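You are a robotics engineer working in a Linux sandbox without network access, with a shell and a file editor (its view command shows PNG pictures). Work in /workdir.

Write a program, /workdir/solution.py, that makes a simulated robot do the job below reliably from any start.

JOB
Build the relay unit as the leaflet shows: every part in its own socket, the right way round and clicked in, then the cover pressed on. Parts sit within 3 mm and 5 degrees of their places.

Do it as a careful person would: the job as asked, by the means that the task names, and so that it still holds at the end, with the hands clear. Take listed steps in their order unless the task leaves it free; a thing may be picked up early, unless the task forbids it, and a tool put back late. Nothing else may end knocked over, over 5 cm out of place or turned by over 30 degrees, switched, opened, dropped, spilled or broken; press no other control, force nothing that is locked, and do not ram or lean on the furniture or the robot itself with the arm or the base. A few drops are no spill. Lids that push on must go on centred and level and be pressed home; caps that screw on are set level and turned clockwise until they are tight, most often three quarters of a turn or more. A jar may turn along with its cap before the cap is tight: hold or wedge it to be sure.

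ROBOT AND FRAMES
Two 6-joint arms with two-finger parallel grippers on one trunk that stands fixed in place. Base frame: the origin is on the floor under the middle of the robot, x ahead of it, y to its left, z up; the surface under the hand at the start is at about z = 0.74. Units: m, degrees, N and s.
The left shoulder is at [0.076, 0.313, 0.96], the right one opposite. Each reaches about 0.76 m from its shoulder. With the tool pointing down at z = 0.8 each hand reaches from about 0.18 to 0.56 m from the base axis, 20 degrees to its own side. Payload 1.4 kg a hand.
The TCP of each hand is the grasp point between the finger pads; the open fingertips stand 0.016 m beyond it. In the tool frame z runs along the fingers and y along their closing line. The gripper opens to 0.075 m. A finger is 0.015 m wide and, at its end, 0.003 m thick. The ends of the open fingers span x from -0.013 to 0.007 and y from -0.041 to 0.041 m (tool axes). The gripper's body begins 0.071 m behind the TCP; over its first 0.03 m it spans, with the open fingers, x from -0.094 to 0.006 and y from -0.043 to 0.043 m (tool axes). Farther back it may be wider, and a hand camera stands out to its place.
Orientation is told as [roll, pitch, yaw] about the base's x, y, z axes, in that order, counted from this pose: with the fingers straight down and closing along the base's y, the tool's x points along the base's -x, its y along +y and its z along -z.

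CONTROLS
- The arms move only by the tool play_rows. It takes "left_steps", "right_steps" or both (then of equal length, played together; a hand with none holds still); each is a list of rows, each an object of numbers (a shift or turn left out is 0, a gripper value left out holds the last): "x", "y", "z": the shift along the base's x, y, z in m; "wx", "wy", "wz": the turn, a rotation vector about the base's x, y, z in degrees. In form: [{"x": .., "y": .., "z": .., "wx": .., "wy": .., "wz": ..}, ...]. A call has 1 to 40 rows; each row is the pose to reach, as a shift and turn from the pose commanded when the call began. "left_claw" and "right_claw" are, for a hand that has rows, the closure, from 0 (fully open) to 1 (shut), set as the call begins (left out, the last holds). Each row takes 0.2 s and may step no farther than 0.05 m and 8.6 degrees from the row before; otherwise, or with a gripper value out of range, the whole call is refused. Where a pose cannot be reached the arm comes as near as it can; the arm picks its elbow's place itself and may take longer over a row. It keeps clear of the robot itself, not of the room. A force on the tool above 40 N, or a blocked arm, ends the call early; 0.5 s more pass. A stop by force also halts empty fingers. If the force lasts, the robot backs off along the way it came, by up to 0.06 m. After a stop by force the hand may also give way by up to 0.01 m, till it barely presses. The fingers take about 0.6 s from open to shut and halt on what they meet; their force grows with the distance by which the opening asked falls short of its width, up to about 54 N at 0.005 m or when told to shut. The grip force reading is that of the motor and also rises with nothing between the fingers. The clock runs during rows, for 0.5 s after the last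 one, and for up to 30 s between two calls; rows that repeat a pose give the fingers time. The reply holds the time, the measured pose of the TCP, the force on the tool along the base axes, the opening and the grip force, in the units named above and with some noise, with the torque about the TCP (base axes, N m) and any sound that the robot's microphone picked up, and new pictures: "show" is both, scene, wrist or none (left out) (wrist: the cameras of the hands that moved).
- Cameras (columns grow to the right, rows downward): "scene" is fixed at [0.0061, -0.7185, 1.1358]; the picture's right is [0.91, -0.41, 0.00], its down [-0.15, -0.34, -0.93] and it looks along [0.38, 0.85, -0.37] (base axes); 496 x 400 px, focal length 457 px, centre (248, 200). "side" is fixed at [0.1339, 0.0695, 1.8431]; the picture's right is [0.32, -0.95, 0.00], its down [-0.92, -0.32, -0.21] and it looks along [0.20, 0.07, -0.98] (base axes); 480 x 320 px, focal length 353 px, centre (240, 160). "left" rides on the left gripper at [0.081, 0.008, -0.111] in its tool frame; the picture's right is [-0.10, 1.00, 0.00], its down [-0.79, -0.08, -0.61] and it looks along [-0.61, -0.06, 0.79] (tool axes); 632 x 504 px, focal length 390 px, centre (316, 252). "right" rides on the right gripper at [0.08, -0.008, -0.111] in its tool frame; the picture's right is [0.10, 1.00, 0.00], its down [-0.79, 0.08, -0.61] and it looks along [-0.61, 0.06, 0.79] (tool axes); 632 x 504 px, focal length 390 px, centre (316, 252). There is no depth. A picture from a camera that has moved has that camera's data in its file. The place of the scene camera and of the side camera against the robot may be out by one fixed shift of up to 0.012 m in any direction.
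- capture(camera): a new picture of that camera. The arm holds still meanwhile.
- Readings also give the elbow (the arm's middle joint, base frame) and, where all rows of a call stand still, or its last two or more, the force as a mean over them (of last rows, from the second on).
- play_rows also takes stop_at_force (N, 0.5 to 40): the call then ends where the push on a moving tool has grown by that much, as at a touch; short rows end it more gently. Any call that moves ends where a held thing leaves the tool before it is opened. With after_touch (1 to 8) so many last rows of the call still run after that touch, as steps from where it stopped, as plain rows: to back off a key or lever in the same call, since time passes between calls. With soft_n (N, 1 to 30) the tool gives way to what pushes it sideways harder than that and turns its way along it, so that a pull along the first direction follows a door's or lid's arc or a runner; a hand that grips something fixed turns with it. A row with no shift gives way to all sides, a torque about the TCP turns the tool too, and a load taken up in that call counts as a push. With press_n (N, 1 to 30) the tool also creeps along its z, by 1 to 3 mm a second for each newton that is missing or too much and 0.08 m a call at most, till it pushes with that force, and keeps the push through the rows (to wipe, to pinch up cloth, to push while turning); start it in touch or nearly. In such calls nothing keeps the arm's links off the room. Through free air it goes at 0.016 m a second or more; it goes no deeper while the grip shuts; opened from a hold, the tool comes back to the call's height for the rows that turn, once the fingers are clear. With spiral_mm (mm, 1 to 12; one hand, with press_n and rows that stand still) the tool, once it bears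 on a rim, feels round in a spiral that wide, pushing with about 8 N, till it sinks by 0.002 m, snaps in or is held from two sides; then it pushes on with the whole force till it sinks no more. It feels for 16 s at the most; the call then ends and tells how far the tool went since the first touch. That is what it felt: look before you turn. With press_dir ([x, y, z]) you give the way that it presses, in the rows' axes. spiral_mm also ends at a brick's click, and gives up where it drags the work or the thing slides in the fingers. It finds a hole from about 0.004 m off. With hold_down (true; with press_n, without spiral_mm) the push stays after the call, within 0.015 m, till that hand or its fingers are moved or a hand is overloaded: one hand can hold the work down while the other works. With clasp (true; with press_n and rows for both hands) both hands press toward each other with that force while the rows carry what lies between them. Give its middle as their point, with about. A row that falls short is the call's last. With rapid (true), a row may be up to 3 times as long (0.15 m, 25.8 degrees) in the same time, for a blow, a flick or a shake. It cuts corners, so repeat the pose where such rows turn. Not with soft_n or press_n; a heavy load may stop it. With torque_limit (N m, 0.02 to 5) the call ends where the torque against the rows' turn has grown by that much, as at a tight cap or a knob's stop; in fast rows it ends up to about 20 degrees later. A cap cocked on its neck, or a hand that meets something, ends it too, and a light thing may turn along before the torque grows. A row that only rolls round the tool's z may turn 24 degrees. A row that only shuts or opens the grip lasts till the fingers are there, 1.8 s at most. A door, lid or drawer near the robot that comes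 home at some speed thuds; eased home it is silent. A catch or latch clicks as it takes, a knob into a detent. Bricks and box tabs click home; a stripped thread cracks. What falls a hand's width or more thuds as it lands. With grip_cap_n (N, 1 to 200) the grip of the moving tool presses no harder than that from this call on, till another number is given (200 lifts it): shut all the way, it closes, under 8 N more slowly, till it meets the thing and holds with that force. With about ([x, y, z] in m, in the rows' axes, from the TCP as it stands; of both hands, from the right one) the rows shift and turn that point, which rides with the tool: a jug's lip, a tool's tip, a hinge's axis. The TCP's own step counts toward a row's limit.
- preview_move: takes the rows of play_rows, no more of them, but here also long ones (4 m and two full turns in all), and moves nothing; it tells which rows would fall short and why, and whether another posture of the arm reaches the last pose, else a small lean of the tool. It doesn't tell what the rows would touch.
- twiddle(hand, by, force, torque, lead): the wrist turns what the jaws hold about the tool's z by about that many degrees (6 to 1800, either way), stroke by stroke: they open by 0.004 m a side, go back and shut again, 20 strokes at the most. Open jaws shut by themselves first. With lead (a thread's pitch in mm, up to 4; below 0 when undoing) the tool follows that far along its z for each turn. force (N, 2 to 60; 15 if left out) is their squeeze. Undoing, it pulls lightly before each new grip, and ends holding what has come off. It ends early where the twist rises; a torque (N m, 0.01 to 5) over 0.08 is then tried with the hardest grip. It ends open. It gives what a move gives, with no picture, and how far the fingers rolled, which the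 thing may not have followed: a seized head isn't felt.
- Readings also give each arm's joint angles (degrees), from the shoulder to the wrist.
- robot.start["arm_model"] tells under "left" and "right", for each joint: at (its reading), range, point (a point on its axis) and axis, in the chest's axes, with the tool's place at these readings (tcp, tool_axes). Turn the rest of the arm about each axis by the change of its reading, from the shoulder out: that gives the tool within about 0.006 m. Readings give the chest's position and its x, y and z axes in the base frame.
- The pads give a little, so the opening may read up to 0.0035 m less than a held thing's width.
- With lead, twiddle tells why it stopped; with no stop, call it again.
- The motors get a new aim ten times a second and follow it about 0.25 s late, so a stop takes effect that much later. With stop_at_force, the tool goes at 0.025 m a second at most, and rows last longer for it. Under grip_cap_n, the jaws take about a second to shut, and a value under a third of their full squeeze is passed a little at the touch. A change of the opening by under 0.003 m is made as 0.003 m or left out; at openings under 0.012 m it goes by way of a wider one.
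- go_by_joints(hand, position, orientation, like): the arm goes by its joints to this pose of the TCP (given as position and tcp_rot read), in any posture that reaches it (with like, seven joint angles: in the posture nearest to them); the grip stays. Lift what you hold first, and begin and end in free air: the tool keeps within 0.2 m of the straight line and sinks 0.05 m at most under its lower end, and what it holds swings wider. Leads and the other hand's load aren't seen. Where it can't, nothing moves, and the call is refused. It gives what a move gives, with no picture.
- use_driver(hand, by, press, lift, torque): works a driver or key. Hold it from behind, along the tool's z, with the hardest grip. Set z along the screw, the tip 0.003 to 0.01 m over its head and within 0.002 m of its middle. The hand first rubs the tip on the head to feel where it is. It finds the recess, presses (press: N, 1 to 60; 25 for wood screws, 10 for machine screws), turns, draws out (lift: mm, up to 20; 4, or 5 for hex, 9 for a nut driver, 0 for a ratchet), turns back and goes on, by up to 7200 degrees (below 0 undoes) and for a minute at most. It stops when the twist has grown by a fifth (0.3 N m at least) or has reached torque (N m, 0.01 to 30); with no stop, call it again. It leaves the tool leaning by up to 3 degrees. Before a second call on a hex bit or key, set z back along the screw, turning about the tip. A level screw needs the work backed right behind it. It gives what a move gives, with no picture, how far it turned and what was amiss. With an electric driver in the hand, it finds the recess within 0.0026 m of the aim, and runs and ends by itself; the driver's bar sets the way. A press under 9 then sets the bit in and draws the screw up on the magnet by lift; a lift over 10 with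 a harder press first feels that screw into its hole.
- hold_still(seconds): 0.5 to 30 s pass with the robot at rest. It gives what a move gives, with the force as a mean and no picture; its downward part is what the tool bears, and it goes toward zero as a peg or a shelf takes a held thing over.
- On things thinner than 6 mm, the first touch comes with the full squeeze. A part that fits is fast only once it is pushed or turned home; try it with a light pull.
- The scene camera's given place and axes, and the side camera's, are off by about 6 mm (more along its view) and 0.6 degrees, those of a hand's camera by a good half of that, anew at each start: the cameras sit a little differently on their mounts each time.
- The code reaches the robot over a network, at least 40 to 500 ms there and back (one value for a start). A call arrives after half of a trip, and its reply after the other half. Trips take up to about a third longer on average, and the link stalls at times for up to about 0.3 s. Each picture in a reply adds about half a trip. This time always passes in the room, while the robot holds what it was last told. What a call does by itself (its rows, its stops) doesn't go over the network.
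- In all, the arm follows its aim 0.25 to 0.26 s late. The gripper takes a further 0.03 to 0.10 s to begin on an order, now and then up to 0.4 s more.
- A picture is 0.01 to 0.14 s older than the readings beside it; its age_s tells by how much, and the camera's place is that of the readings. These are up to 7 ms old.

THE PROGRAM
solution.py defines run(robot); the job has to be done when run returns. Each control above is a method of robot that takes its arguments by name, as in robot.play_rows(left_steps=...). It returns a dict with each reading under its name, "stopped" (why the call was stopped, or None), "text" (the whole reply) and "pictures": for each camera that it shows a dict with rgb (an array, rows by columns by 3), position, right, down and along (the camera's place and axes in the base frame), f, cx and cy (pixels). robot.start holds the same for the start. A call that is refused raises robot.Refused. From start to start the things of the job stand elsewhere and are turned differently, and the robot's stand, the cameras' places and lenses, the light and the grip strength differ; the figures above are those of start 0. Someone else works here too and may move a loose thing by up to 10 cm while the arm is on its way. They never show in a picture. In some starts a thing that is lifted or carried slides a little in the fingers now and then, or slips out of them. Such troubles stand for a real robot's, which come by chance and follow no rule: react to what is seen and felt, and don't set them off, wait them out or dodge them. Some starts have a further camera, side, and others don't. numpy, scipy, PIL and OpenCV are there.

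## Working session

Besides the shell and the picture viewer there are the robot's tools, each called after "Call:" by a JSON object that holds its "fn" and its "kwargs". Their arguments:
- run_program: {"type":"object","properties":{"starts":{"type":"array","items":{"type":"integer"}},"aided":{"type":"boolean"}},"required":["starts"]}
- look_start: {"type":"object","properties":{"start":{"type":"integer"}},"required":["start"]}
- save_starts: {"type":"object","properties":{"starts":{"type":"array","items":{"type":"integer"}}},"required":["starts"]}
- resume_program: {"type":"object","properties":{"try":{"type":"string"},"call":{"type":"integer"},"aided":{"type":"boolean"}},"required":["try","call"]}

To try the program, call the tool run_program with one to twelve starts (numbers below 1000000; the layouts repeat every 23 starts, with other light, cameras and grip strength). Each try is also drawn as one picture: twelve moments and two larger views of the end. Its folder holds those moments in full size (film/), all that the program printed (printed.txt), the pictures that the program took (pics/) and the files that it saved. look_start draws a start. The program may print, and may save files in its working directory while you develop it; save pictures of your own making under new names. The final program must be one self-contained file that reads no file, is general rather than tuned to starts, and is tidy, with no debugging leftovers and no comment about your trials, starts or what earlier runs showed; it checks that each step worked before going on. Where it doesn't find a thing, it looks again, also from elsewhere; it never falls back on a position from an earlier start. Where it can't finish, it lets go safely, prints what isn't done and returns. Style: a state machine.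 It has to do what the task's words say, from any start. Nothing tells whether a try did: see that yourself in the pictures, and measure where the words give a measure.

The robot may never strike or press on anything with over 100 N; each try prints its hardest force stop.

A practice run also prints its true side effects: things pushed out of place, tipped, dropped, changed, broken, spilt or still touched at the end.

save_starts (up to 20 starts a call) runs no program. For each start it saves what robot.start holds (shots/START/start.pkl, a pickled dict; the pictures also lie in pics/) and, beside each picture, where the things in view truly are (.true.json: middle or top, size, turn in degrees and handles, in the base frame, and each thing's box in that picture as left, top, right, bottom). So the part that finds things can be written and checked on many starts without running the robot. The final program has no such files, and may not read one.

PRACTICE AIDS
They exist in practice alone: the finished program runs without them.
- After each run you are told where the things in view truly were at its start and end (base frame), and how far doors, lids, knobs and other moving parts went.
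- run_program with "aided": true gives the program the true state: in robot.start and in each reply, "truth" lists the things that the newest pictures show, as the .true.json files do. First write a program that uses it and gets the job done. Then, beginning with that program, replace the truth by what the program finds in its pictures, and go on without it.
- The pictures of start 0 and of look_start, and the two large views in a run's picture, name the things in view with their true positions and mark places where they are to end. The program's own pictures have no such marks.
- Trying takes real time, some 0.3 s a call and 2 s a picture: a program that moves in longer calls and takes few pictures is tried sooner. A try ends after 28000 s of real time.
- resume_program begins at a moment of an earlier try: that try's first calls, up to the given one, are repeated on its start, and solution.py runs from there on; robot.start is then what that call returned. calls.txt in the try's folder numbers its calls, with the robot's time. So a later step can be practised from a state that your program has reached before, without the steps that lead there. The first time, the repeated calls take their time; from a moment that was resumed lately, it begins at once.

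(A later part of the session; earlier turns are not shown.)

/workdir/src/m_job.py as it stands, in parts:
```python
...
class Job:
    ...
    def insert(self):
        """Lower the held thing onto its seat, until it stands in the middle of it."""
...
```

```bash
cd /workdir; cat src/m_job.py
```

```text
from l_hand import *

# ----------------------------------------------------------------------------- the job

BOARD_SEAT, COVER_SEAT = shift(z=23.8), shift(z=0.2)
PATIENCE = 150
# How far beyond its seat, as the camera sees it, a thing is aimed after each push that fails.
BIASES = (0.0, 0.0, 1.5, -1.5, 3.0, -3.0)
# Direction from the shoulder, reach, height over the bench and outward lean of the hand for each survey picture.
SURVEY = [(25, 260, 220, 0), (-5, 260, 220, 0), (-45, 260, 220, 0), (-30, 420, 190, 8), (-5, 420, 190, 8),
          (15, 420, 190, 8), (10, 260, 220, 0)]


class Step:
    """One line of the leaflet: a kind of thing and its seat, which for the board is in the nest and else on the board."""

    def __init__(self, kind, place):
        self.kind, self.place = kind, place
        self.failures, self.poor_eyes, self.bias = [], [], np.zeros(3)
        self.troubles = self.fumbles = self.misses = self.set_downs = self.detours = self.searches = 0


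def leaflet_steps():
    return ([Step(BOARD, BOARD_SEAT)]
            + [Step(RELAYS[colour], shift(x, 0, 1.2)) for colour, x in zip(RELAY_COLOURS, COLUMNS)]
            + [Step(FUSES[colour], shift(x, 39, 1.2)) for colour, x in zip(FUSE_COLOURS, COLUMNS)]
            + [Step(BLOCK, shift(x, -42, 1.2)) for x in COLUMNS]
            + [Step(SINK, shift(0, -41, 1.2)), Step(RADIO, shift(0, 39, 1.2)), Step(COVER, COVER_SEAT)])


class Job:
    """A state machine: each state is a method that returns the next one."""

    def __init__(self, robot):
        self.scene = Scene()
        self.rig = Hands(robot, self.scene)
        self.arms = self.rig.arms
        self.steps, self.patience = leaflet_steps(), PATIENCE
        self.seated, self.leaning, self.eyes = [], [], []
        self.base = self.thing = self.plan = self.origin = None

    def work(self):
        state = self.survey
        while state and self.patience > -20:
            self.patience -= 1
            try:
                state = state()
            except (Trouble, ValueError, IndexError, cv2.error) as trouble:
                print(f"{state.__name__}: {trouble}")
                state = self.recover
        undone = [step.kind.name for step in [step for step, _ in self.leaning] + self.steps]
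        print("Not done: " + ", ".join(undone) if undone else "The relay unit is built.")

    # ---- helpers

    @property
    def step(self):
        return self.steps[0]

    @property
    def seat(self):
        return moved(self.base.pose @ self.step.place, self.step.bias)

    @property
    def holder(self):
        return next((arm for arm in self.arms.values() if arm.held), None)

    def misfit(self, thing):
        """How far a thing's foot is beside its seat at the worst corner, and how high over it."""
        corners = np.array([(x, y, 0) for x in (-1, 1) for y in (-1, 1)]) * (thing.kind.shape.high - thing.kind.shape.low) / 2
        misses = [carry(inverse(self.seat @ twin) @ thing.pose, corners) - corners for twin in thing.kind.twins]
        return min((np.abs(miss[:, :2]).max(), miss[:, 2].mean()) for miss in misses)

    def candidates(self):
        return [thing for thing in self.scene.things if thing.kind is self.step.kind]

    def planner(self, thing, care=1.0):
        return Planner(self.scene, self.arms, thing, self.base.pose @ self.step.place, self.step, care)

    def plan_for(self, thing):
        """The plan for a thing where it lies; if there is none, one with narrower margins after the pick."""
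        picks = self.planner(thing).picks(thing.pose)
        plans = (self.planner(thing, care).plan(picks) for care in (1.0, 0.6, 0.3))
        return next((plan for plan in plans if plan.arm), Plan())

    def shun(self, arm, grasp):
        """Note that a grasp did not get the thing to its seat."""
        self.step.failures += [(arm.name, self.seat @ twin @ grasp.pose) for twin in self.thing.kind.twins]

    def fit_base(self, view):
        self.rig.fit_thing(self.base, view, 2.0, 0.5, 0.65)
        if self.step.kind is not BOARD:
            self.scene.fixtures["nest"].pose = self.base.pose @ inverse(BOARD_SEAT)

    def sight_seat(self, arm):
        """Find the held thing and its seat in one picture; the board hides its seat from the hand that holds it."""
        view = self.rig.look(arm)
        self.rig.fit_held(arm, view, 0.7, 2.0)
        self.fit_base(self.rig.side_view(arm, self.thing) if self.step.kind is BOARD else view)

    def lift(self, arm, by):
        goal = arm.within_reach(moved(arm.tool, by))
        for _ in range(3):
            self.rig.line(arm, goal, 7)
            say("lifted", arm.tool[:3, 3] - goal[:3, 3])  # dev
            if apart(arm.tool, goal)[0] < 11:
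                break

    # ---- states

    def survey(self):
        """Look the bench over with both hands, each time from a little elsewhere."""
        views, aside = [], 5 * self.step.searches
        self.step.searches += 1
        for arm in (self.arms["right"], self.arms["left"]):
            self.rig.set_opening(arm, 0)
            for azimuth, reach, height, tilt in SURVEY:
                foot = shift(*shoulder(arm.name)[:2], TABLE + height - aside) @ spin(2, (azimuth + aside) * SIDE[arm.name])
                self.rig.travel(arm, foot @ shift(reach) @ spin(1, 180 - tilt))
                views.append(self.rig.look(arm))
        for hand in [hand for hand in SIDE if not self.scene.find_nest(views, hand)]:
            if "nest" in self.scene.fixtures:
                views.append(self.rig.view_of(self.scene.fixtures["nest"].middle, 300, hands=[hand]))
            if not self.scene.find_nest(views, hand):
                raise Trouble(f"the {hand} hand did not find the nest")
        if not self.scene.find_fixtures(views):
            raise Trouble("the leaflet was not found")
        self.scene.find_board(views)
        self.scene.find_cover(views)
        for radius, view in itertools.product((250, 450), sorted(views, key=lambda view: view.pose[2, 3])):
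            self.scene.find_parts(view, view.pose[:3, 3], radius, False)
        self.base = self.scene.fixtures["nest"]
        return self.choose

    def choose(self):
        if not self.steps or self.patience < 0:
            return self.finish
        things = self.candidates()
        if not things:
            return self.search

        def effort(thing):
            return min(self.plan_for(thing).cost, 30) + 30 * (thing.kind.small and thing.mistakable)

        self.thing = min(things, key=effort) if len(things) > 1 else things[0]
        return self.inspect

    def inspect(self):
        """Look at the chosen thing from near by, until it is clear how it lies."""
        thing, kind, scene = self.thing, self.thing.kind, self.scene
        try:
            view = self.rig.view_of(thing.middle, 170 if kind.small else 280, self.step.poor_eyes[-3:])
        finally:
            for other in scene.things:
                if other is thing or (other.kind.small and other.kind.colour == kind.colour
                                      and np.linalg.norm(other.middle - thing.middle) < 20):
                    scene.forget(other)
        if not kind.small:
            self.rig.fit_thing(thing, view, 4, 3)
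            scene.rest(thing, view)
            scene.things.append(thing)
            return self.pick
        for tray in scene.trays_near(thing.middle):
            if not scene.follow_tray(tray, view):
                scene.find_tray(tray, self.rig.view_of(tray.middle, 340))
        scene.find_parts(view, thing.middle, 25, True)
        found = [part for part in scene.things if np.linalg.norm(part.middle - thing.middle) < 25 and part.kind is kind]
        if not found:
            self.step.poor_eyes.append(view.pose[:3, 3])
            found = scene.confirm(thing, view)
        scene.refresh(view)
        if not found:
            return self.choose
        self.thing = part = min(found, key=lambda part: np.linalg.norm(part.middle - thing.middle))
        eyes = [view.pose[:3, 3]]
        trace("first", view, part.kind.shape, part.pose, part.lead, part.guesses[0].quality)  # dev
        say("first", part.lead, part.guesses[0].quality, part.pose[2, :3], part.middle)  # dev
        while len(eyes) < 4 and (part.lead < 200 or part.guesses[0].quality < 0.8):
            view = self.rig.view_of(part.middle, 170, eyes)
            eyes.append(view.pose[:3, 3])
            scene.review(part, view)
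            trace("review", view, part.kind.shape, part.pose, part.lead, part.guesses[0].quality)  # dev
            say("review", part.lead, part.guesses[0].quality, part.pose[2, :3])  # dev
        if not part.plausible or part.kind is not kind:
            return self.choose
        return self.pick if kind is self.step.kind else self.drag

    def pick(self):
        thing, rig, planner = self.thing, self.rig, self.planner(self.thing)
        plan, twist, lying = self.plan_for(thing), np.eye(4), None
        if plan.cost > planner.detour_cost():
            rough = planner.rough_pick(thing.pose)
            if plan.cost > rough.cost:
                plan, twist, lying = rough, inverse(thing.pose) @ rough.pose, thing.pose
        if not plan.arm or (thing.kind.small and self.step.fumbles > 1):
            return self.drag
        arm, grasp = plan.arm, plan.grasp
        goal = thing.pose @ twist @ grasp.pose
        back = way_out(goal)
        say("plan", arm.name, plan.state, plan.cost, "tilt", 180 - slant(goal), "grasp", grasp.cost, grasp.width, apart(twist, np.eye(4))[1])  # dev

        def locate():
            view = rig.look(arm)
            rig.fit_thing(thing, view, (2, 2, 1), (1.5, 1.5, 3))
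            self.scene.rest(thing, view)
            return thing.pose @ twist @ grasp.pose

        rig.set_opening(arm, planner.pick_costs(arm, thing.pose @ twist, grasp[None], lying)[1][0])
        height = 14 if thing.kind.small else 24
        rig.travel(arm, moved(goal, (height + 16) * back))
        goal = rig.close_in(arm, locate(), locate, back, height, 1.0)
        low = gripper_points(goal[None], arm.opening)[0, :, 2].min() - carry(thing.pose, thing.kind.skin)[:, 2].min()
        touch_down = 2.5 * (low < 1.5)
        rig.line(arm, shift(z=-touch_down) @ goal, 3, 0.0 if touch_down else 0.8)
        for _ in range(2):
            say("down", carry(arm.tool, TIP) - carry(goal, TIP), touch_down)  # dev
            if touch_down or np.linalg.norm(carry(arm.tool, TIP) - carry(goal, TIP)) < 1.6:
                break
            rig.approach(arm, goal, back)
        self.plan, self.origin = plan, thing.pose @ twist
        thing.pose = self.origin
        self.step.fumbles += 1
        rig.take(arm, thing, grasp, 4.5)
        self.step.misses = self.step.fumbles = 0
        self.lift(arm, 30 * back)
        return self.hold

    def drag(self):
        """Rake a part that can't be taken where it lies, or that the fingers missed twice, to a better place.

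        If that is hard, a neighbour that is much easier to rake goes first.
        """
        thing, rig = self.thing, self.rig
        plan = self.planner(thing).drag(thing.pose) if thing.kind.small else Rake()
        if plan.cost > 5 and thing.kind is self.step.kind:
            gaps = {other: np.linalg.norm(other.middle - thing.middle) for other in self.scene.things if other is not thing}
            for other in sorted(gaps, key=gaps.get):
                if other.kind.small and gaps[other] < 150 and self.planner(other).drag(other.pose).cost + 5 < plan.cost:
                    self.thing = other
                    return self.inspect
        self.step.fumbles = 0
        if not plan.arm:
            self.patience -= PATIENCE // 15
            raise Trouble(f"there is no way to take the {thing.kind.name}")
        arm, goal, pull = plan.arm, plan.pose, plan.pull
        offset = goal[:3, 3] - thing.middle
        above = UP * (carry(thing.pose, thing.kind.skin)[:, 2].max() + 6 - carry(goal, TIP)[2])
        say("drag", arm.name, "tilt", 180 - slant(goal), pull, carry(goal, TIP) - thing.middle, arm.angles(goal), plan.opening, plan.cost)  # dev

        def locate():
            view = rig.look(arm)
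            rig.fit_thing(thing, view, (2, 2, 1), (1.5, 1.5, 3))
            self.scene.rest(thing, view)
            return frame(goal[:3, :3], thing.middle + offset)

        rig.set_opening(arm, plan.opening)
        rig.travel(arm, moved(goal, above + 18 * UP))
        start = locate()
        for _ in range(2):
            rig.line(arm, moved(start, above), 4, 0.8)
        rig.line(arm, start, 4, 0.0)
        self.step.failures.append((arm.name, start))
        rig.rake(arm, start, pull, 1.5 if above[2] > 10 else 3.0)
        say("dragged", arm.force, carry(arm.tool, TIP) - carry(start, TIP))  # dev
        self.scene.hints.append((thing.kind.colour, thing.middle))
        thing.pose = moved(thing.pose, 0.8 * (carry(arm.tool, TIP) - carry(start, TIP)) * (1, 1, 0))
        self.lift(arm, 35 * UP)
        return self.choose

    def hold(self):
        """See how the thing sits in the fingers, and decide what to do with it."""
        arm, thing, planner = self.holder, self.thing, self.planner(self.thing, 0.2)
        quality = self.rig.fit_held(arm, self.rig.look(arm), 2.0, 6.0)
        enough = 100 - 50 * self.step.detours - 25 * self.step.set_downs
        if thing.kind.small and (quality < 0.55 or arm.opening > arm.grasp.width + 0.7 or thing.lead < enough):
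            return self.put_aside
        handed_over = self.plan.arm not in (arm, None)
        self.plan = planner.plan([(arm, arm.grasp[None], np.zeros(1))])
        if handed_over and self.plan.state != "insert":
            self.shun(arm, arm.grasp)
        say("plan", arm.name, self.plan.state, self.plan.cost, planner.least_cost())  # dev
        if not self.plan.arm or self.patience < 0 or self.plan.cost > planner.detour_cost():
            return self.put_aside
        return {"insert": self.insert, "hand over": self.hand_over, "set down": self.set_down}[self.plan.state]

    def hand_over(self):
        """Pass the thing to the other hand; a part that the other hand can't take is laid down, to be looked at anew."""
        thing, rig, plan = self.thing, self.rig, self.plan
        giver, taker, offset = plan.arm, rig.other(plan.arm), np.eye(4)

        def locate():
            nonlocal offset
            offset = rig.fit_meeting(giver, taker, offset)
            thing.pose = inverse(offset) @ thing.pose
            return thing.pose @ plan.taker.pose

        rig.travel(giver, plan.pose @ giver.grasp.pose)
        goal = thing.pose @ plan.taker.pose
        back = -goal[:3, 2]
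        rig.set_opening(taker, plan.taker.opened(9))
        rig.travel(taker, moved(goal, 50 * back))
        waiting = taker.tool
        try:
            goal = locate()
            for height in (22, 0):
                goal = rig.close_in(taker, goal, locate, back, height, 1.0)
                if np.linalg.norm(carry(goal, TIP) + height * back - carry(taker.tool, TIP)) > 5:
                    raise Trouble("the hands did not meet")
            rig.take(taker, thing, plan.taker, 0.2)
        except Trouble as trouble:
            say("TROUBLE", rig.robot.n, "meeting", trouble)  # dev
            self.shun(taker, plan.taker)
            rig.set_opening(taker, plan.taker.opened(9))
            rig.line(taker, waiting, 8)
            if not thing.kind.small or giver.emptied:
                raise
            print(f"hand_over: {trouble}")
            return self.put_aside
        self.step.misses = 0
        rig.let_go(giver, 8)
        rig.line(giver, giver.tool @ shift(z=-50), 8)
        rig.travel(giver, giver.home)
        return self.hold

    def set_down(self):
        rig, plan, arm = self.rig, self.plan, self.plan.arm
        back = way_out(plan.pose @ arm.grasp.pose)
        self.step.set_downs += 1
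        rig.travel(arm, moved(plan.pose @ arm.grasp.pose, 30 * UP))
        rig.fit_held(arm, rig.look(arm), 1.0, 3.0)
        rig.approach(arm, moved(plan.pose @ arm.grasp.pose, 10 * UP), UP)
        rig.line(arm, moved(plan.pose @ arm.grasp.pose, -3 * UP), 3, 0.0)
        rig.let_go(arm, 14)
        self.lift(arm, 35 * back)
        return self.choose

    def insert(self):
        """Lower the held thing onto its seat, until it stands in the middle of it."""
        thing, rig, arm, kind = self.thing, self.rig, self.plan.arm, self.thing.kind
        twin = min(kind.twins, key=lambda twin: apart(self.seat @ twin, self.plan.pose)[1])

        def locate():
            self.sight_seat(arm)
            return self.seat @ twin @ arm.grasp.pose

        rig.travel(arm, moved(self.seat @ twin @ arm.grasp.pose, (kind.depth + 22) * UP))
        sight = unit((thing.middle - (arm.tool @ inverse(arm.mount))[:3, 3]) * (1, 1, 0))
        self.step.bias = BIASES[self.step.misses % len(BIASES)] * sight
        if kind is BOARD:
            rig.view_of(self.seat[:3, 3], 230)
        goal = locate()
        for attempt in range(5):
            goal = rig.close_in(arm, goal, locate, UP, kind.depth + 6, 0.6)
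            rig.line(arm, moved(goal, -2 * UP), 3, 0.0)
            goal = locate()
            beside, height = self.misfit(thing)
            say("lowered", step_to(self.seat @ twin, thing.pose) / STEP_UNITS, beside, arm.force, rig.clicks)  # dev
            tolerance = (0.9 if kind.small else 2.0) + 0.2 * attempt
            if rig.clicks or beside < tolerance + 2 * (height < kind.depth - 2.5):
                return self.push
        raise Trouble(f"the {kind.name} did not find its seat")

    def push(self):
        """Press the thing in, lightly at first and harder only if it has found its way."""
        thing, rig, arm, step = self.thing, self.rig, self.plan.arm, self.step
        rig.lean(arm, thing.pose[:3, 3], 9)
        self.sight_seat(arm)
        beside, height = self.misfit(thing)
        say("leant", step_to(self.seat, thing.pose) / STEP_UNITS, arm.force)  # dev
        found = beside < 4 and height < thing.kind.catch + 2.7
        for newtons in (17, 23, 29):
            if found and thing.kind is not BOARD and (not rig.clicks or thing.kind is COVER):
                rig.lean(arm, thing.pose[:3, 3], newtons)
                say("pushed", newtons, arm.force, rig.clicks)  # dev
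        if rig.clicks or (found and thing.kind is BOARD):
            return self.release
        rig.lean(arm, thing.pose[:3, 3], 0)
        step.misses += 1
        if step.misses % 2 == 0:
            raise Trouble(f"the {thing.kind.name} did not go in")
        self.lift(arm, 22 * UP)
        return self.hold

    def release(self):
        """Let go of the seated thing, which is now a piece of the unit; the board, which doesn't click, is looked at."""
        thing, rig, arm = self.thing, self.rig, self.plan.arm
        rig.clicks = 0
        rig.lean(arm, thing.pose[:3, 3], 0)
        rig.let_go(arm, 6)
        if thing.kind is BOARD:
            self.lift(arm, 30 * UP)
            view = rig.side_view(arm, thing)
            self.fit_base(view)
            ray = unit(thing.middle - view.pose[:3, 3])
            self.step.bias = np.clip((thing.pose - self.base.pose @ BOARD_SEAT)[:3, 3] @ ray, -3, 3) * ray
            say("seated", step_to(self.seat, thing.pose) / STEP_UNITS)  # dev
            if max(self.misfit(thing)) > 2.2 or apart(self.seat, thing.pose)[1] > 2:
                raise Trouble("the board does not lie in the nest")
            self.base = thing
        else:
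            self.base.kind = self.base.kind.joined(thing.kind, self.step.place)
            self.scene.things.remove(thing)
            self.seated.append(self.step)
        self.steps, self.patience = self.steps[1:], PATIENCE
        self.scene.expect([step.kind for step in self.steps])
        if thing.kind is BOARD:
            return self.resurvey
        self.lift(arm, 42 * UP)
        return self.check if len(self.steps) == 1 else self.choose

    def check(self):
        """Before the cover goes on, look whether each part still stands upright; a second look settles any doubt."""
        suspects = self.seated
        for _ in range(2):
            view = self.rig.view_of(self.base.middle, 230, self.eyes)
            self.eyes.append(view.pose[:3, 3])
            self.fit_base(view)
            self.leaning, unseen = [], []
            for step in suspects:
                others = [(other.kind.shape, self.base.pose @ other.place) for other in self.seated if other is not step]
                seat, top = self.base.pose @ step.place, step.kind.shape.high * UP
                pose = self.rig.fit_seated(step.kind, seat, view, others + [(BOARD.shape, self.base.pose)])
                if pose is None:
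                    unseen.append(step)
                elif apart(pose, seat)[1] > 5 and np.linalg.norm(carry(pose, top) - carry(seat, top)) > 2:
                    self.leaning.append((step, pose))
            suspects = unseen + [step for step, _ in self.leaning]
        return self.straighten if self.leaning and len(self.eyes) < 8 else self.choose

    def straighten(self):
        """Grip a part that leans in its socket, which sets it upright, and press it in again."""
        rig, (step, pose) = self.rig, self.leaning[len(self.eyes) // 2 % len(self.leaning)]
        planner = Planner(self.scene, self.arms, Thing(step.kind, pose), self.base.pose @ step.place, step, 0.6)
        cost, arm, grasp, opening = planner.righting(pose)
        say("righting", step.kind.name, cost, arm.name, grasp.width, opening)  # dev
        if cost == np.inf:
            raise Trouble(f"there is no way to grip the leaning {step.kind.name}")

        def locate():
            self.fit_base(rig.look(arm))
            return self.base.pose @ step.place @ grasp.pose

        rig.set_opening(arm, opening)
        rig.travel(arm, moved(planner.seat @ grasp.pose, 40 * UP))
        rig.line(arm, rig.close_in(arm, locate(), locate, UP, 24, 1.0), 3, 0.8)
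        rig.set_opening(arm, 0)
        for newtons in (9, 17, 23, 0):
            rig.lean(arm, planner.seat[:3, 3], newtons)
            say("pushed", newtons, arm.force, rig.clicks, arm.opening)  # dev
        rig.set_opening(arm, grasp.opened(6))
        self.lift(arm, 42 * UP)
        return self.check

    def resurvey(self):
        """Look at what the board has hidden: its rest, and any part beside it."""
        if "rest" in self.scene.fixtures:
            view = self.rig.view_of(self.scene.fixtures["rest"].middle, 340)
            self.scene.find_tray(self.scene.fixtures["rest"], view)
            self.scene.refresh(view)
        return self.choose

    def search(self):
        """Look for the present step's thing: where it was last, at hints and parts of its colour, and all over the mat."""
        kind, scene, step = self.step.kind, self.scene, self.step
        last = scene.last_seen.get(kind.colour or kind, scene.fixtures["nest"].middle)
        alike = [thing for thing in scene.things if kind.small and thing.kind.colour == kind.colour]
        grid = [np.array((x, y, TABLE)) for x in range(290 - 65 * (step.searches % 2), 800, 130)
                for y in range(-480 - 45 * (step.searches % 4), 601, 180) if scene.on_mat((x, y)) > -30]
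        spots = [last, last] + [thing.middle for thing in alike] + sorted(grid, key=lambda spot: np.linalg.norm(spot - last))
        views, followed = [], []
        while spots:
            hint = scene.hint(kind.colour) if views and len(followed) < 12 else None
            if hint is not None and sum(np.linalg.norm(hint - old) < 40 for old in followed) < 3:
                followed.append(hint)
                spots.insert(0, hint)
            spot = np.r_[spots.pop(0)[:2], TABLE]
            try:
                views.append(self.rig.view_of(spot, 230 if kind.small else 330, [view.pose[:3, 3] for view in views[-2:]]))
            except Trouble:
                continue
            for thing in [thing for thing in alike if np.linalg.norm(thing.middle - spot) < 30]:
                scene.forget(thing)
            if kind.small:
                scene.find_parts(views[-1], spot, 110, True)
            else:
                (scene.find_board if kind is BOARD else scene.find_cover)(views[-3:])
            scene.refresh(views[-1])
            if self.candidates():
                return self.choose
        step.searches += 1
        self.patience -= PATIENCE // 4
        raise Trouble(f"no {kind.name} is in sight")

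    def recover(self):
        """Get the hands clear after a trouble, and go on from what they hold."""
        rig = self.rig
        if self.holder and rig.clicks:
            return self.release
        for arm in self.arms.values():
            if arm.held and arm.emptied:
                self.scene.forget(arm.held)
                arm.held = None
            if not arm.held and arm.shut and arm.opening > 0.6:
                rig.set_opening(arm, min(OPEN, arm.opening + 10))
            if arm.tool[2, 3] < TABLE + 90:
                if self.steps:
                    self.step.failures.append((arm.name, arm.tool))
                rig.lean(arm, arm.tool[:3, 3], 0)
                self.lift(arm, 35 * UP + (15 * (arm.tool[0, 3] < 350), 0, 0))
        if self.holder:
            self.step.troubles += 1
            return self.hold if self.step.troubles % 3 else self.put_aside
        if self.base is None:
            self.patience -= PATIENCE // 3
            return self.survey if self.patience > 0 else self.finish
        return self.choose

    def put_aside(self):
        """Lay the held thing down: a part on a free spot, however it sits in the fingers, a big thing where it was."""
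        rig, thing, arm = self.rig, self.thing, self.holder
        if not thing.kind.small:
            self.plan = Plan(0, arm, arm.grasp, "set down", self.origin)
            return self.set_down
        goal = self.planner(thing).aside(arm, (0, 50, -50)[self.step.detours % 3])
        self.step.detours += 1
        rig.travel(arm, moved(goal, 55 * UP))
        rig.line(arm, moved(goal, -6 * UP), 5, 0.0)
        rig.let_go(arm, 20)
        self.lift(arm, 45 * UP)
        self.scene.forget(thing)
        return self.choose

    def finish(self):
        for arm in self.arms.values():
            self.rig.travel(arm, arm.home)


def run(robot):
    Job(robot).work()
```

```bash
cd /workdir; cat src/l_hand.py; cat dev/devrun.py
```

```text
from k_rig import *

# ----------------------------------------------------------------------------- working by sight


def squared(kind, grip, pose):
    """The tool's pose in a thing's frame, turned and shifted so that the pads lie on the faces of a grip."""
    axis, solid = kind.grips[grip]
    touch = carry(pose, (0, 0, 10))
    closing = np.eye(3)[axis] * np.sign(pose[axis, 1])
    centred = np.where(np.arange(3) == axis, (solid.low + solid.high) / 2, touch)
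    fingers = unit(pose[:3, 2] - closing * (pose[:3, 2] @ closing))
    return frame(np.c_[np.cross(closing, fingers), closing, fingers], centred - 10 * fingers)


def single_grasp(kind, grip, pose):
    return Grasps(kind, pose[None], np.array([grip]))[0]


def grip_trust(grasp, mm, degrees):
    """Information matrix of a held thing's pose: it can only slide and turn between the pads.

    A thin thing, seen edge on, and the heat sink's shiny fins do not show their turn; that is left as it was.
    """
    to_touch, clear = step_map(grasp.pose @ shift(z=10)), grasp.width > 8 and grasp.kind is not SINK
    return to_touch.T @ stiffness((mm, 0.15, mm), (0.4, degrees if clear else 0.05, 0.4)) @ to_touch


def ray_doubt(pose, point, eye, across, along, degrees):
    """Covariance of a pose of which a point is known better across a camera's ray than along it."""
    ray, back = unit(carry(pose, point) - eye) @ pose[:3, :3], step_map(shift(*-point))
    doubt = np.linalg.inv(stiffness(across, degrees))
    doubt[:3, :3] += along ** 2 * np.outer(ray, ray)
    return back @ doubt @ back.T


class Hands(Rig):
    """Takes, follows and releases things with the help of the hands' cameras."""

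    def close_in(self, arm, goal, locate, back, height, tolerance):
        """Bring the tool to a height behind a pose, which locate finds anew each time; return that pose."""
        for attempt in range(6):
            self.approach(arm, moved(goal, height * back), back)
            goal = locate()
            miss = carry(goal, TIP) + height * back - carry(arm.tool, TIP)
            say("close in", height, miss, np.linalg.norm(np.cross(miss, back)), apart(goal, arm.tool)[1])  # dev
            worst = max(np.linalg.norm(np.cross(miss, back)), abs(miss @ back) / 3, apart(goal, arm.tool)[1] / 2)
            if worst < tolerance * (1 + 0.2 * attempt):
                break
        return goal

    def take(self, arm, thing, grasp, spare):
        """Shut the fingers on a thing that lies between them; they may stay spare mm wider than its grip."""
        pose = inverse(thing.pose) @ arm.tool
        arm.grasp = single_grasp(grasp.kind, grasp.grip, squared(grasp.kind, grasp.grip, pose))
        self.set_opening(arm, 0)
        say("gripped", arm.opening, "of", grasp.width, "off", step_to(grasp.pose, pose) / STEP_UNITS)  # dev
        if arm.emptied or arm.opening > grasp.width + spare:
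            raise Trouble(f"the fingers did not close on the {thing.kind.name} as they should")
        arm.held, thing.in_hand, self.clicks = thing, True, 0

    def let_go(self, arm, by):
        self.set_opening(arm, arm.grasp.opened(by))
        arm.held.in_hand, arm.held = self.other(arm).held is arm.held, None

    @staticmethod
    def held_at(arm, view, pose):
        arm.grasp, arm.held.pose = single_grasp(arm.held.kind, arm.grasp.grip, inverse(pose) @ view.tool), pose

    def fit_held(self, arm, view, mm, degrees):
        """Find the held thing between the fingers and tell how well; unless it has slid, its distance counts only in part.

        If other things hide most of it, it is taken to sit as it did.
        """
        kind, grasp = arm.held.kind, arm.grasp
        if arm.emptied:
            raise Trouble(f"the {kind.name} has left the fingers")
        square = single_grasp(kind, grasp.grip, squared(kind, grasp.grip, grasp.pose))
        prior, trust = view.tool @ inverse(square.pose), grip_trust(square, mm, degrees)
        others = self.scene.shapes_near(arm.held)
        seen, whole = (Sketch(view, kind.shape, prior, 2, False, some).count for some in (others, []))
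        if seen < 0.45 * whole:
            say("hidden", seen, whole)  # dev
            return 0.7
        slides = (0, -4, 4, -8, 8) if mm > 1 else (0, -4, 4)
        starts = [view.tool @ shift(x, 0, z + 10) @ spin(1, angle) @ shift(z=-10) @ inverse(grasp.pose)
                  for x, z, angle in sorted(itertools.product(slides, slides, (0, -12, 12)), key=np.linalg.norm)]

        def attempt(start, hold):
            fit = fit_pose(kind.shape, start, [view], (8, 4, 2), prior, hold, others if seen < 0.8 * whole else [])
            step = step_to(prior, fit.pose)
            fit.quality -= np.clip(0.05 * (math.sqrt(step @ trust @ step) - 1), 0, 0.13)
            return fit

        best = best_fit(map(attempt, starts[:1] + starts, [trust, grip_trust(square, mm, 0.3)] + [trust / 4] * len(starts)), 0.72)
        trace("held", view, kind.shape, best.pose, best.quality)  # dev
        say("held", best.quality, step_to(grasp.pose, inverse(best.pose) @ view.tool) / STEP_UNITS)  # dev
        if best.quality < 0.35:
            raise Trouble(f"the {kind.name} in the hand could not be made out")
        middle = carry(best.pose, kind.shape.middle)
        ray, change = unit(middle - view.pose[:3, 3]), middle - carry(prior, kind.shape.middle)
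        if kind.small and np.linalg.norm(np.cross(change, ray)) < max(0.8, mm):
            best.pose = moved(best.pose, -0.6 * (change @ ray) * ray)
        self.held_at(arm, view, best.pose)
        return best.quality

    def fit_thing(self, thing, view, mm, degrees, good=0.7):
        """Find a thing that stands still near its known pose."""
        shape, trust = thing.kind.shape, np.linalg.inv(about_middle(thing.kind, thing.pose, mm, degrees))
        others = self.scene.shapes_near(thing)

        def fits():
            for reaches in ((6, 3, 2), (18, 9, 4, 2)):
                yield fit_pose(shape, thing.pose, [view], reaches, thing.pose, trust, others, len(reaches) - 2)
            evidence = thing.kind.small and self.scene.evidence(view, thing.middle, thing.kind.radius, [thing])
            if evidence and evidence.valid:
                start = evidence.slide(shape, thing.pose)[1]
                yield fit_pose(shape, start, [view], (6, 3, 2), start, trust, others, 1)

        best = best_fit(fits(), good)
        trace("thing", view, thing.kind.shape, best.pose, best.quality)  # dev
        say("thing", thing.kind.name, best.quality, step_to(thing.pose, best.pose) / STEP_UNITS)  # dev
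        if best.quality < good - 0.15:
            raise Trouble(f"the {thing.kind.name} is not where it was")
        thing.pose = best.pose

    @staticmethod
    def fit_seated(kind, seat, view, others):
        """Find a part in its socket, where it can do little but lean; None if it can't be made out."""
        trust = stiffness((0.7, 0.7, 1), (8, 8, 1))
        starts = [seat] + [seat @ spin(axis, degrees) for axis in (1, 0) for degrees in (-10, 10)]
        fits = [fit_pose(kind.shape, start, [view], (6, 3, 2), seat, trust, others) for start in starts]
        best = max(fits, key=lambda fit: fit.quality - 0.004 * apart(fit.pose, seat)[1])
        trace("seated", view, kind.shape, best.pose, best.quality)  # dev
        say("seated", kind.name, fits[0].quality, best.quality, best.count, step_to(seat, best.pose) / STEP_UNITS)  # dev
        return best.pose if best.quality > 0.65 else None

    def side_view(self, arm, thing):
        """The other hand's picture of a thing at an arm's fingers, placed so that it shows the thing at its known pose."""
        view, known = self.look(self.other(arm)), thing.pose
        view.blockers += [(shape, inverse(view.pose) @ arm.tool) for shape in (fingers_shape(round(arm.opening)), PALM)]
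        self.fit_thing(thing, view, 4.0, 2.0)
        view.pose, thing.pose = known @ inverse(thing.pose) @ view.pose, known
        return view

    def fit_meeting(self, giver, taker, offset):
        """Find an offered thing and each hand's fingers in the two hands' pictures.

        offset carries the taker's poses into the giver's frame; it is returned anew.
        """
        own, theirs, thing = self.look(giver), self.look(taker), giver.held
        shapes = {arm: fingers_shape(round(2 * arm.opening) / 2) for arm in (giver, taker)} | {thing: thing.kind.shape}
        poses = {giver: own.tool, taker: offset @ theirs.tool, thing: own.tool @ inverse(giver.grasp.pose)}
        info = np.zeros((12, 12))
        info[:6, :6], info[6:, 6:] = grip_trust(giver.grasp, 2.0, 3.0), stiffness(3.0, 0.7)
        for view, target in ((theirs, giver), (own, taker), (own, thing), (theirs, thing)):
            theirs.pose, pose = poses[taker] @ inverse(taker.mount), poses[target]
            rows = np.c_[np.eye(6) * (target is thing), np.eye(6) * (target is taker)]
            rows[:, 6:] -= step_map(inverse(poses[taker]) @ pose) * (view is theirs)
            point, along, degrees = (thing.kind.shape.middle, 2.5, 1.0) if target is thing else (TIP, 6.0, 2.0)
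            noise = ray_doubt(pose, point, view.pose[:3, 3], 0.25, along, degrees)
            trust = np.linalg.inv(rows @ np.linalg.inv(info) @ rows.T + noise / 4)
            others = [(shapes[key], poses[key]) for key in poses if key not in (target, self.arms[view.hand])]
            ray = unit(pose[:3, 3] - (own if view is theirs else theirs).pose[:3, 3])
            offsets, reaches = [0 * ray, -2.5 * ray, 2.5 * ray], (12, 6, 3, 2)
            if target is thing:
                offsets, reaches = offsets + [mm * axis for axis in view.pose[:3, :2].T for mm in (-5, 5)], reaches[1:]
            fit = best_fit((fit_pose(shapes[target], moved(pose, by), [view], reaches, pose, trust, others) for by in offsets), 0.78)
            trace("meet", view, shapes[target], fit.pose, fit.quality)  # dev
            say("meet", view.hand[0], target is thing, fit.count, fit.quality, (carry(fit.pose, point) - carry(pose, point)) @ view.pose[:3, :3])  # dev
            if fit.quality > (0.45 if target is thing else 0.6):
                weight = np.linalg.inv(4 * np.linalg.inv(fit.info + stiffness(50, 30)) + noise)
                info += rows.T @ weight @ rows
                change = np.linalg.solve(info, rows.T @ weight @ step_to(pose, fit.pose))
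                poses[thing], poses[taker] = nudge(poses[thing], change[:6]), nudge(poses[taker], change[6:])
            elif view is own and target is thing:
                self.fit_held(giver, own, 2.0, 6.0)
                poses[thing] = thing.pose
            elif target is thing and fit.count > 40 and fit.quality < 0.4:
                raise Trouble(f"the {thing.kind.name} does not look to the other hand as it should")
        self.held_at(giver, own, poses[thing])
        return poses[taker] @ inverse(theirs.tool)
"dev runner with checkpoints"
import sys; sys.path.insert(0,'/workdir/src'); sys.path.insert(0,'/workdir/dev')
from m_job import *
import ck,time,traceback,a_base,collections
np.set_printoptions(precision=1,suppress=True,linewidth=170)
def run(robot,resume=None,until=None,hook=None,patient=True,limit=2500,most=8):
    spy=ck.Spy(robot); t0=time.time(); troubles=[]
    if resume:
        job,name,spy.n=ck.undump(resume,spy); state=getattr(job,name)
        for st in job.steps: st.__dict__.setdefault('set_downs',0); st.__dict__.setdefault('fumbles',0); st.detours=int(st.detours)
        if 'seated' not in job.__dict__:
            allsteps=leaflet_steps(); job.seated=allsteps[1:len(allsteps)-len(job.steps)]; job.leaning=[]; job.eyes=[]
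        if len(job.steps)==1 and name=='choose' and not job.eyes: state=job.check
    else: job=Job(spy); state=job.survey
    def log(*a): print(*a,file=open('log.txt','a'))
    try:
        if hook: state=hook(job) or state
        while state and spy.n<limit and job.patience>-20:
            ck.dump((job,state.__name__,spy.n),f'ck/{spy.n}_{state.__name__}.pkl')
            if until and until(job,state.__name__): break
            spy.tag=state.__name__; job.patience-=1
            log(f'[{spy.n}] {time.time()-t0:.0f}s',state.__name__,job.step.kind.name if job.steps else '')
            try: state=state()
            except (Trouble,ValueError,IndexError,cv2.error) as trouble:
                log('TROUBLE',spy.n,spy.tag,trouble); troubles.append(spy.n)
                if not isinstance(trouble,Trouble): log(traceback.format_exc())
                if not patient or len(troubles)>most: break
                state=job.recover
    except Exception: log(traceback.format_exc()); print(traceback.format_exc()[-300:])
    finally:
        ck.dump((a_base.TRACE,spy.log),'trace.pkl'); print('calls',spy.n,'troubles',len(troubles),'left',len(job.steps),'%.0fs'%(time.time()-t0))
```

```bash
cd /workdir; cat > solution.py <<'E'
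import sys; sys.path.insert(0,'/workdir/dev')
import devrun
def run(robot): devrun.run(robot,limit=2200,until=lambda job,name: len(job.steps)<14)
E
```

```text
(no output)
```

Call:
{"fn": "run_program", "kwargs": {"starts": [288], "aided": true}}

```text
start 288: the program ran to its end; ended at 390 s after 211 calls; force stops 0; side effects: none; picture: runs/065_start288/film.png
truly, at the start (base frame, m): relay board middle [0.247, 0.501, 0.768], turned 117.0 degrees; orange relay middle [0.518, 0.605, 0.746], turned 86.0 degrees; red fuse middle [0.545, -0.283, 0.742], turned -104.0 degrees; terminal block middle [0.411, -0.287, 0.747], turned -76.0 degrees; blue relay middle [0.557, 0.413, 0.754], turned -34.0 degrees; yellow fuse middle [0.325, -0.264, 0.742], turned -80.0 degrees; terminal block middle [0.616, -0.145, 0.747], turned 139.0 degrees; blue relay middle [0.317, 0.255, 0.746], turned 168.0 degrees; blue fuse middle [0.508, -0.034, 0.75], turned -106.0 degrees; terminal block middle [0.232, -0.153, 0.747], turned -6.0 degrees; orange relay middle [0.465, 0.556, 0.746], turned 42.0 degrees; green fuse middle [0.303, 0.124, 0.742], turned 65.0 degrees; terminal block middle [0.456, 0.018, 0.747], turned 168.0 degrees; radio module middle [0.433, 0.47, 0.756], turned 157.0 degrees; heat sink middle [0.619, 0.459, 0.75], turned 49.0 degrees; clear cover middle [0.325, -0.126, 0.763], turned -87.0 degrees
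truly, at the end (base frame, m): relay board middle [0.432, 0.151, 0.775], turned -90.0 degrees; orange relay middle [0.518, 0.605, 0.746], turned 86.0 degrees; red fuse middle [0.545, -0.283, 0.742], turned -104.0 degrees; terminal block middle [0.411, -0.287, 0.747], turned -76.0 degrees; blue relay middle [0.557, 0.413, 0.754], turned -34.0 degrees; yellow fuse middle [0.325, -0.264, 0.742], turned -80.0 degrees; terminal block middle [0.616, -0.145, 0.747], turned 139.0 degrees; blue relay middle [0.432, 0.191, 0.78], turned -90.0 degrees; terminal block middle [0.232, -0.153, 0.747], turned -6.0 degrees; orange relay middle [0.432, 0.223, 0.78], turned -90.0 degrees; green fuse middle [0.303, 0.124, 0.742], turned 65.0 degrees; terminal block middle [0.456, 0.018, 0.747], turned 168.0 degrees; radio module middle [0.433, 0.47, 0.756], turned 157.0 degrees; heat sink middle [0.619, 0.459, 0.75], turned 49.0 degrees; clear cover middle [0.325, -0.126, 0.763], turned -87.0 degrees; relay unit housing middle [0.433, 0.15, 0.76], turned -90.0 degrees
calls 211 troubles 0 left 13 249s
```

```bash
cd /workdir; head -30 runs/065_start288/log.txt | cut -c1-150; python dev/build.py; cp solution.py dev/built_v5.py; mkdir -p old/src_066; cp src/*.py old/src_066/; wc -l solution.py
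```

```text
[0] 1s survey board
[32] 37s choose board
[32] 37s inspect board
    thing board 0.85 [ 1.6 -0.3 -0.3 -0.1  0.   0.2]
[34] 41s pick board
    plan left insert 1.06 tilt 4.42 grasp 0.42 23.90 0.00
    thing board 0.85 [-0.6 -0.5 -0.1  0.  -0.3 -0.1]
    thing board 0.84 [-0.2  0.1  0.5  0.  -0.   0. ]
    close in 24 [-0.3 -0.2 -1.1] 0.44 0.42
    down [-0.2  1.  -0.3] 0.00
    gripped 23.50 of 23.90 off [-1.  -0.3  0.4 -0.1  0.  -0.3]
    lifted [-2.7 -4.  -4.7]
[42] 47s hold board
    held 0.80 [ 0.2  0.  -0.1 -0.1 -0.1 -0. ]
    plan left insert 0.47 0.46
[43] 48s insert board
    held 0.72 [-0.1 -0.   0.2  0.2  0.1  0. ]
    thing board 0.77 [-2.6 -4.5 -0.5 -1.3 -0.3  0.6]
    thing nest 0.83 [-0.4  1.2  0.5  0.5  0.4 -0. ]
    held 0.72 [ 0.  -0.  -0.  -0.2 -0.  -0. ]
    thing board 0.78 [-1.7 -4.4 -0.6 -1.3 -0.3  0.6]
    thing nest 0.85 [-0.5  0.6 -0.9 -0.1 -0.1 -0.1]
    close in 15.00 [-0.4 -0.9 -0.8] 0.99 0.45
    held 0.72 [-0.  -0.   0.1 -0.1 -0.  -0. ]
    thing board 0.80 [-2.6 -4.3 -0.4 -1.3 -0.4  0.6]
    thing nest 0.84 [ 1.   0.3 -0.5  0.  -0.  -0.2]
    close in 15.00 [ 0.3  0.8 -1. ] 0.85 0.27
    held 0.71 [ 0.   0.  -0.1 -0.   0.  -0. ]
    thing board 0.79 [-1.6 -4.6 -0.9 -1.3 -0.2  0.6]
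    thing nest 0.84 [-0.8 -0.4  1.1 -0.1 -0.   0.1]
/workdir/solution.py 3193 lines; longest 134
3192 solution.py
```

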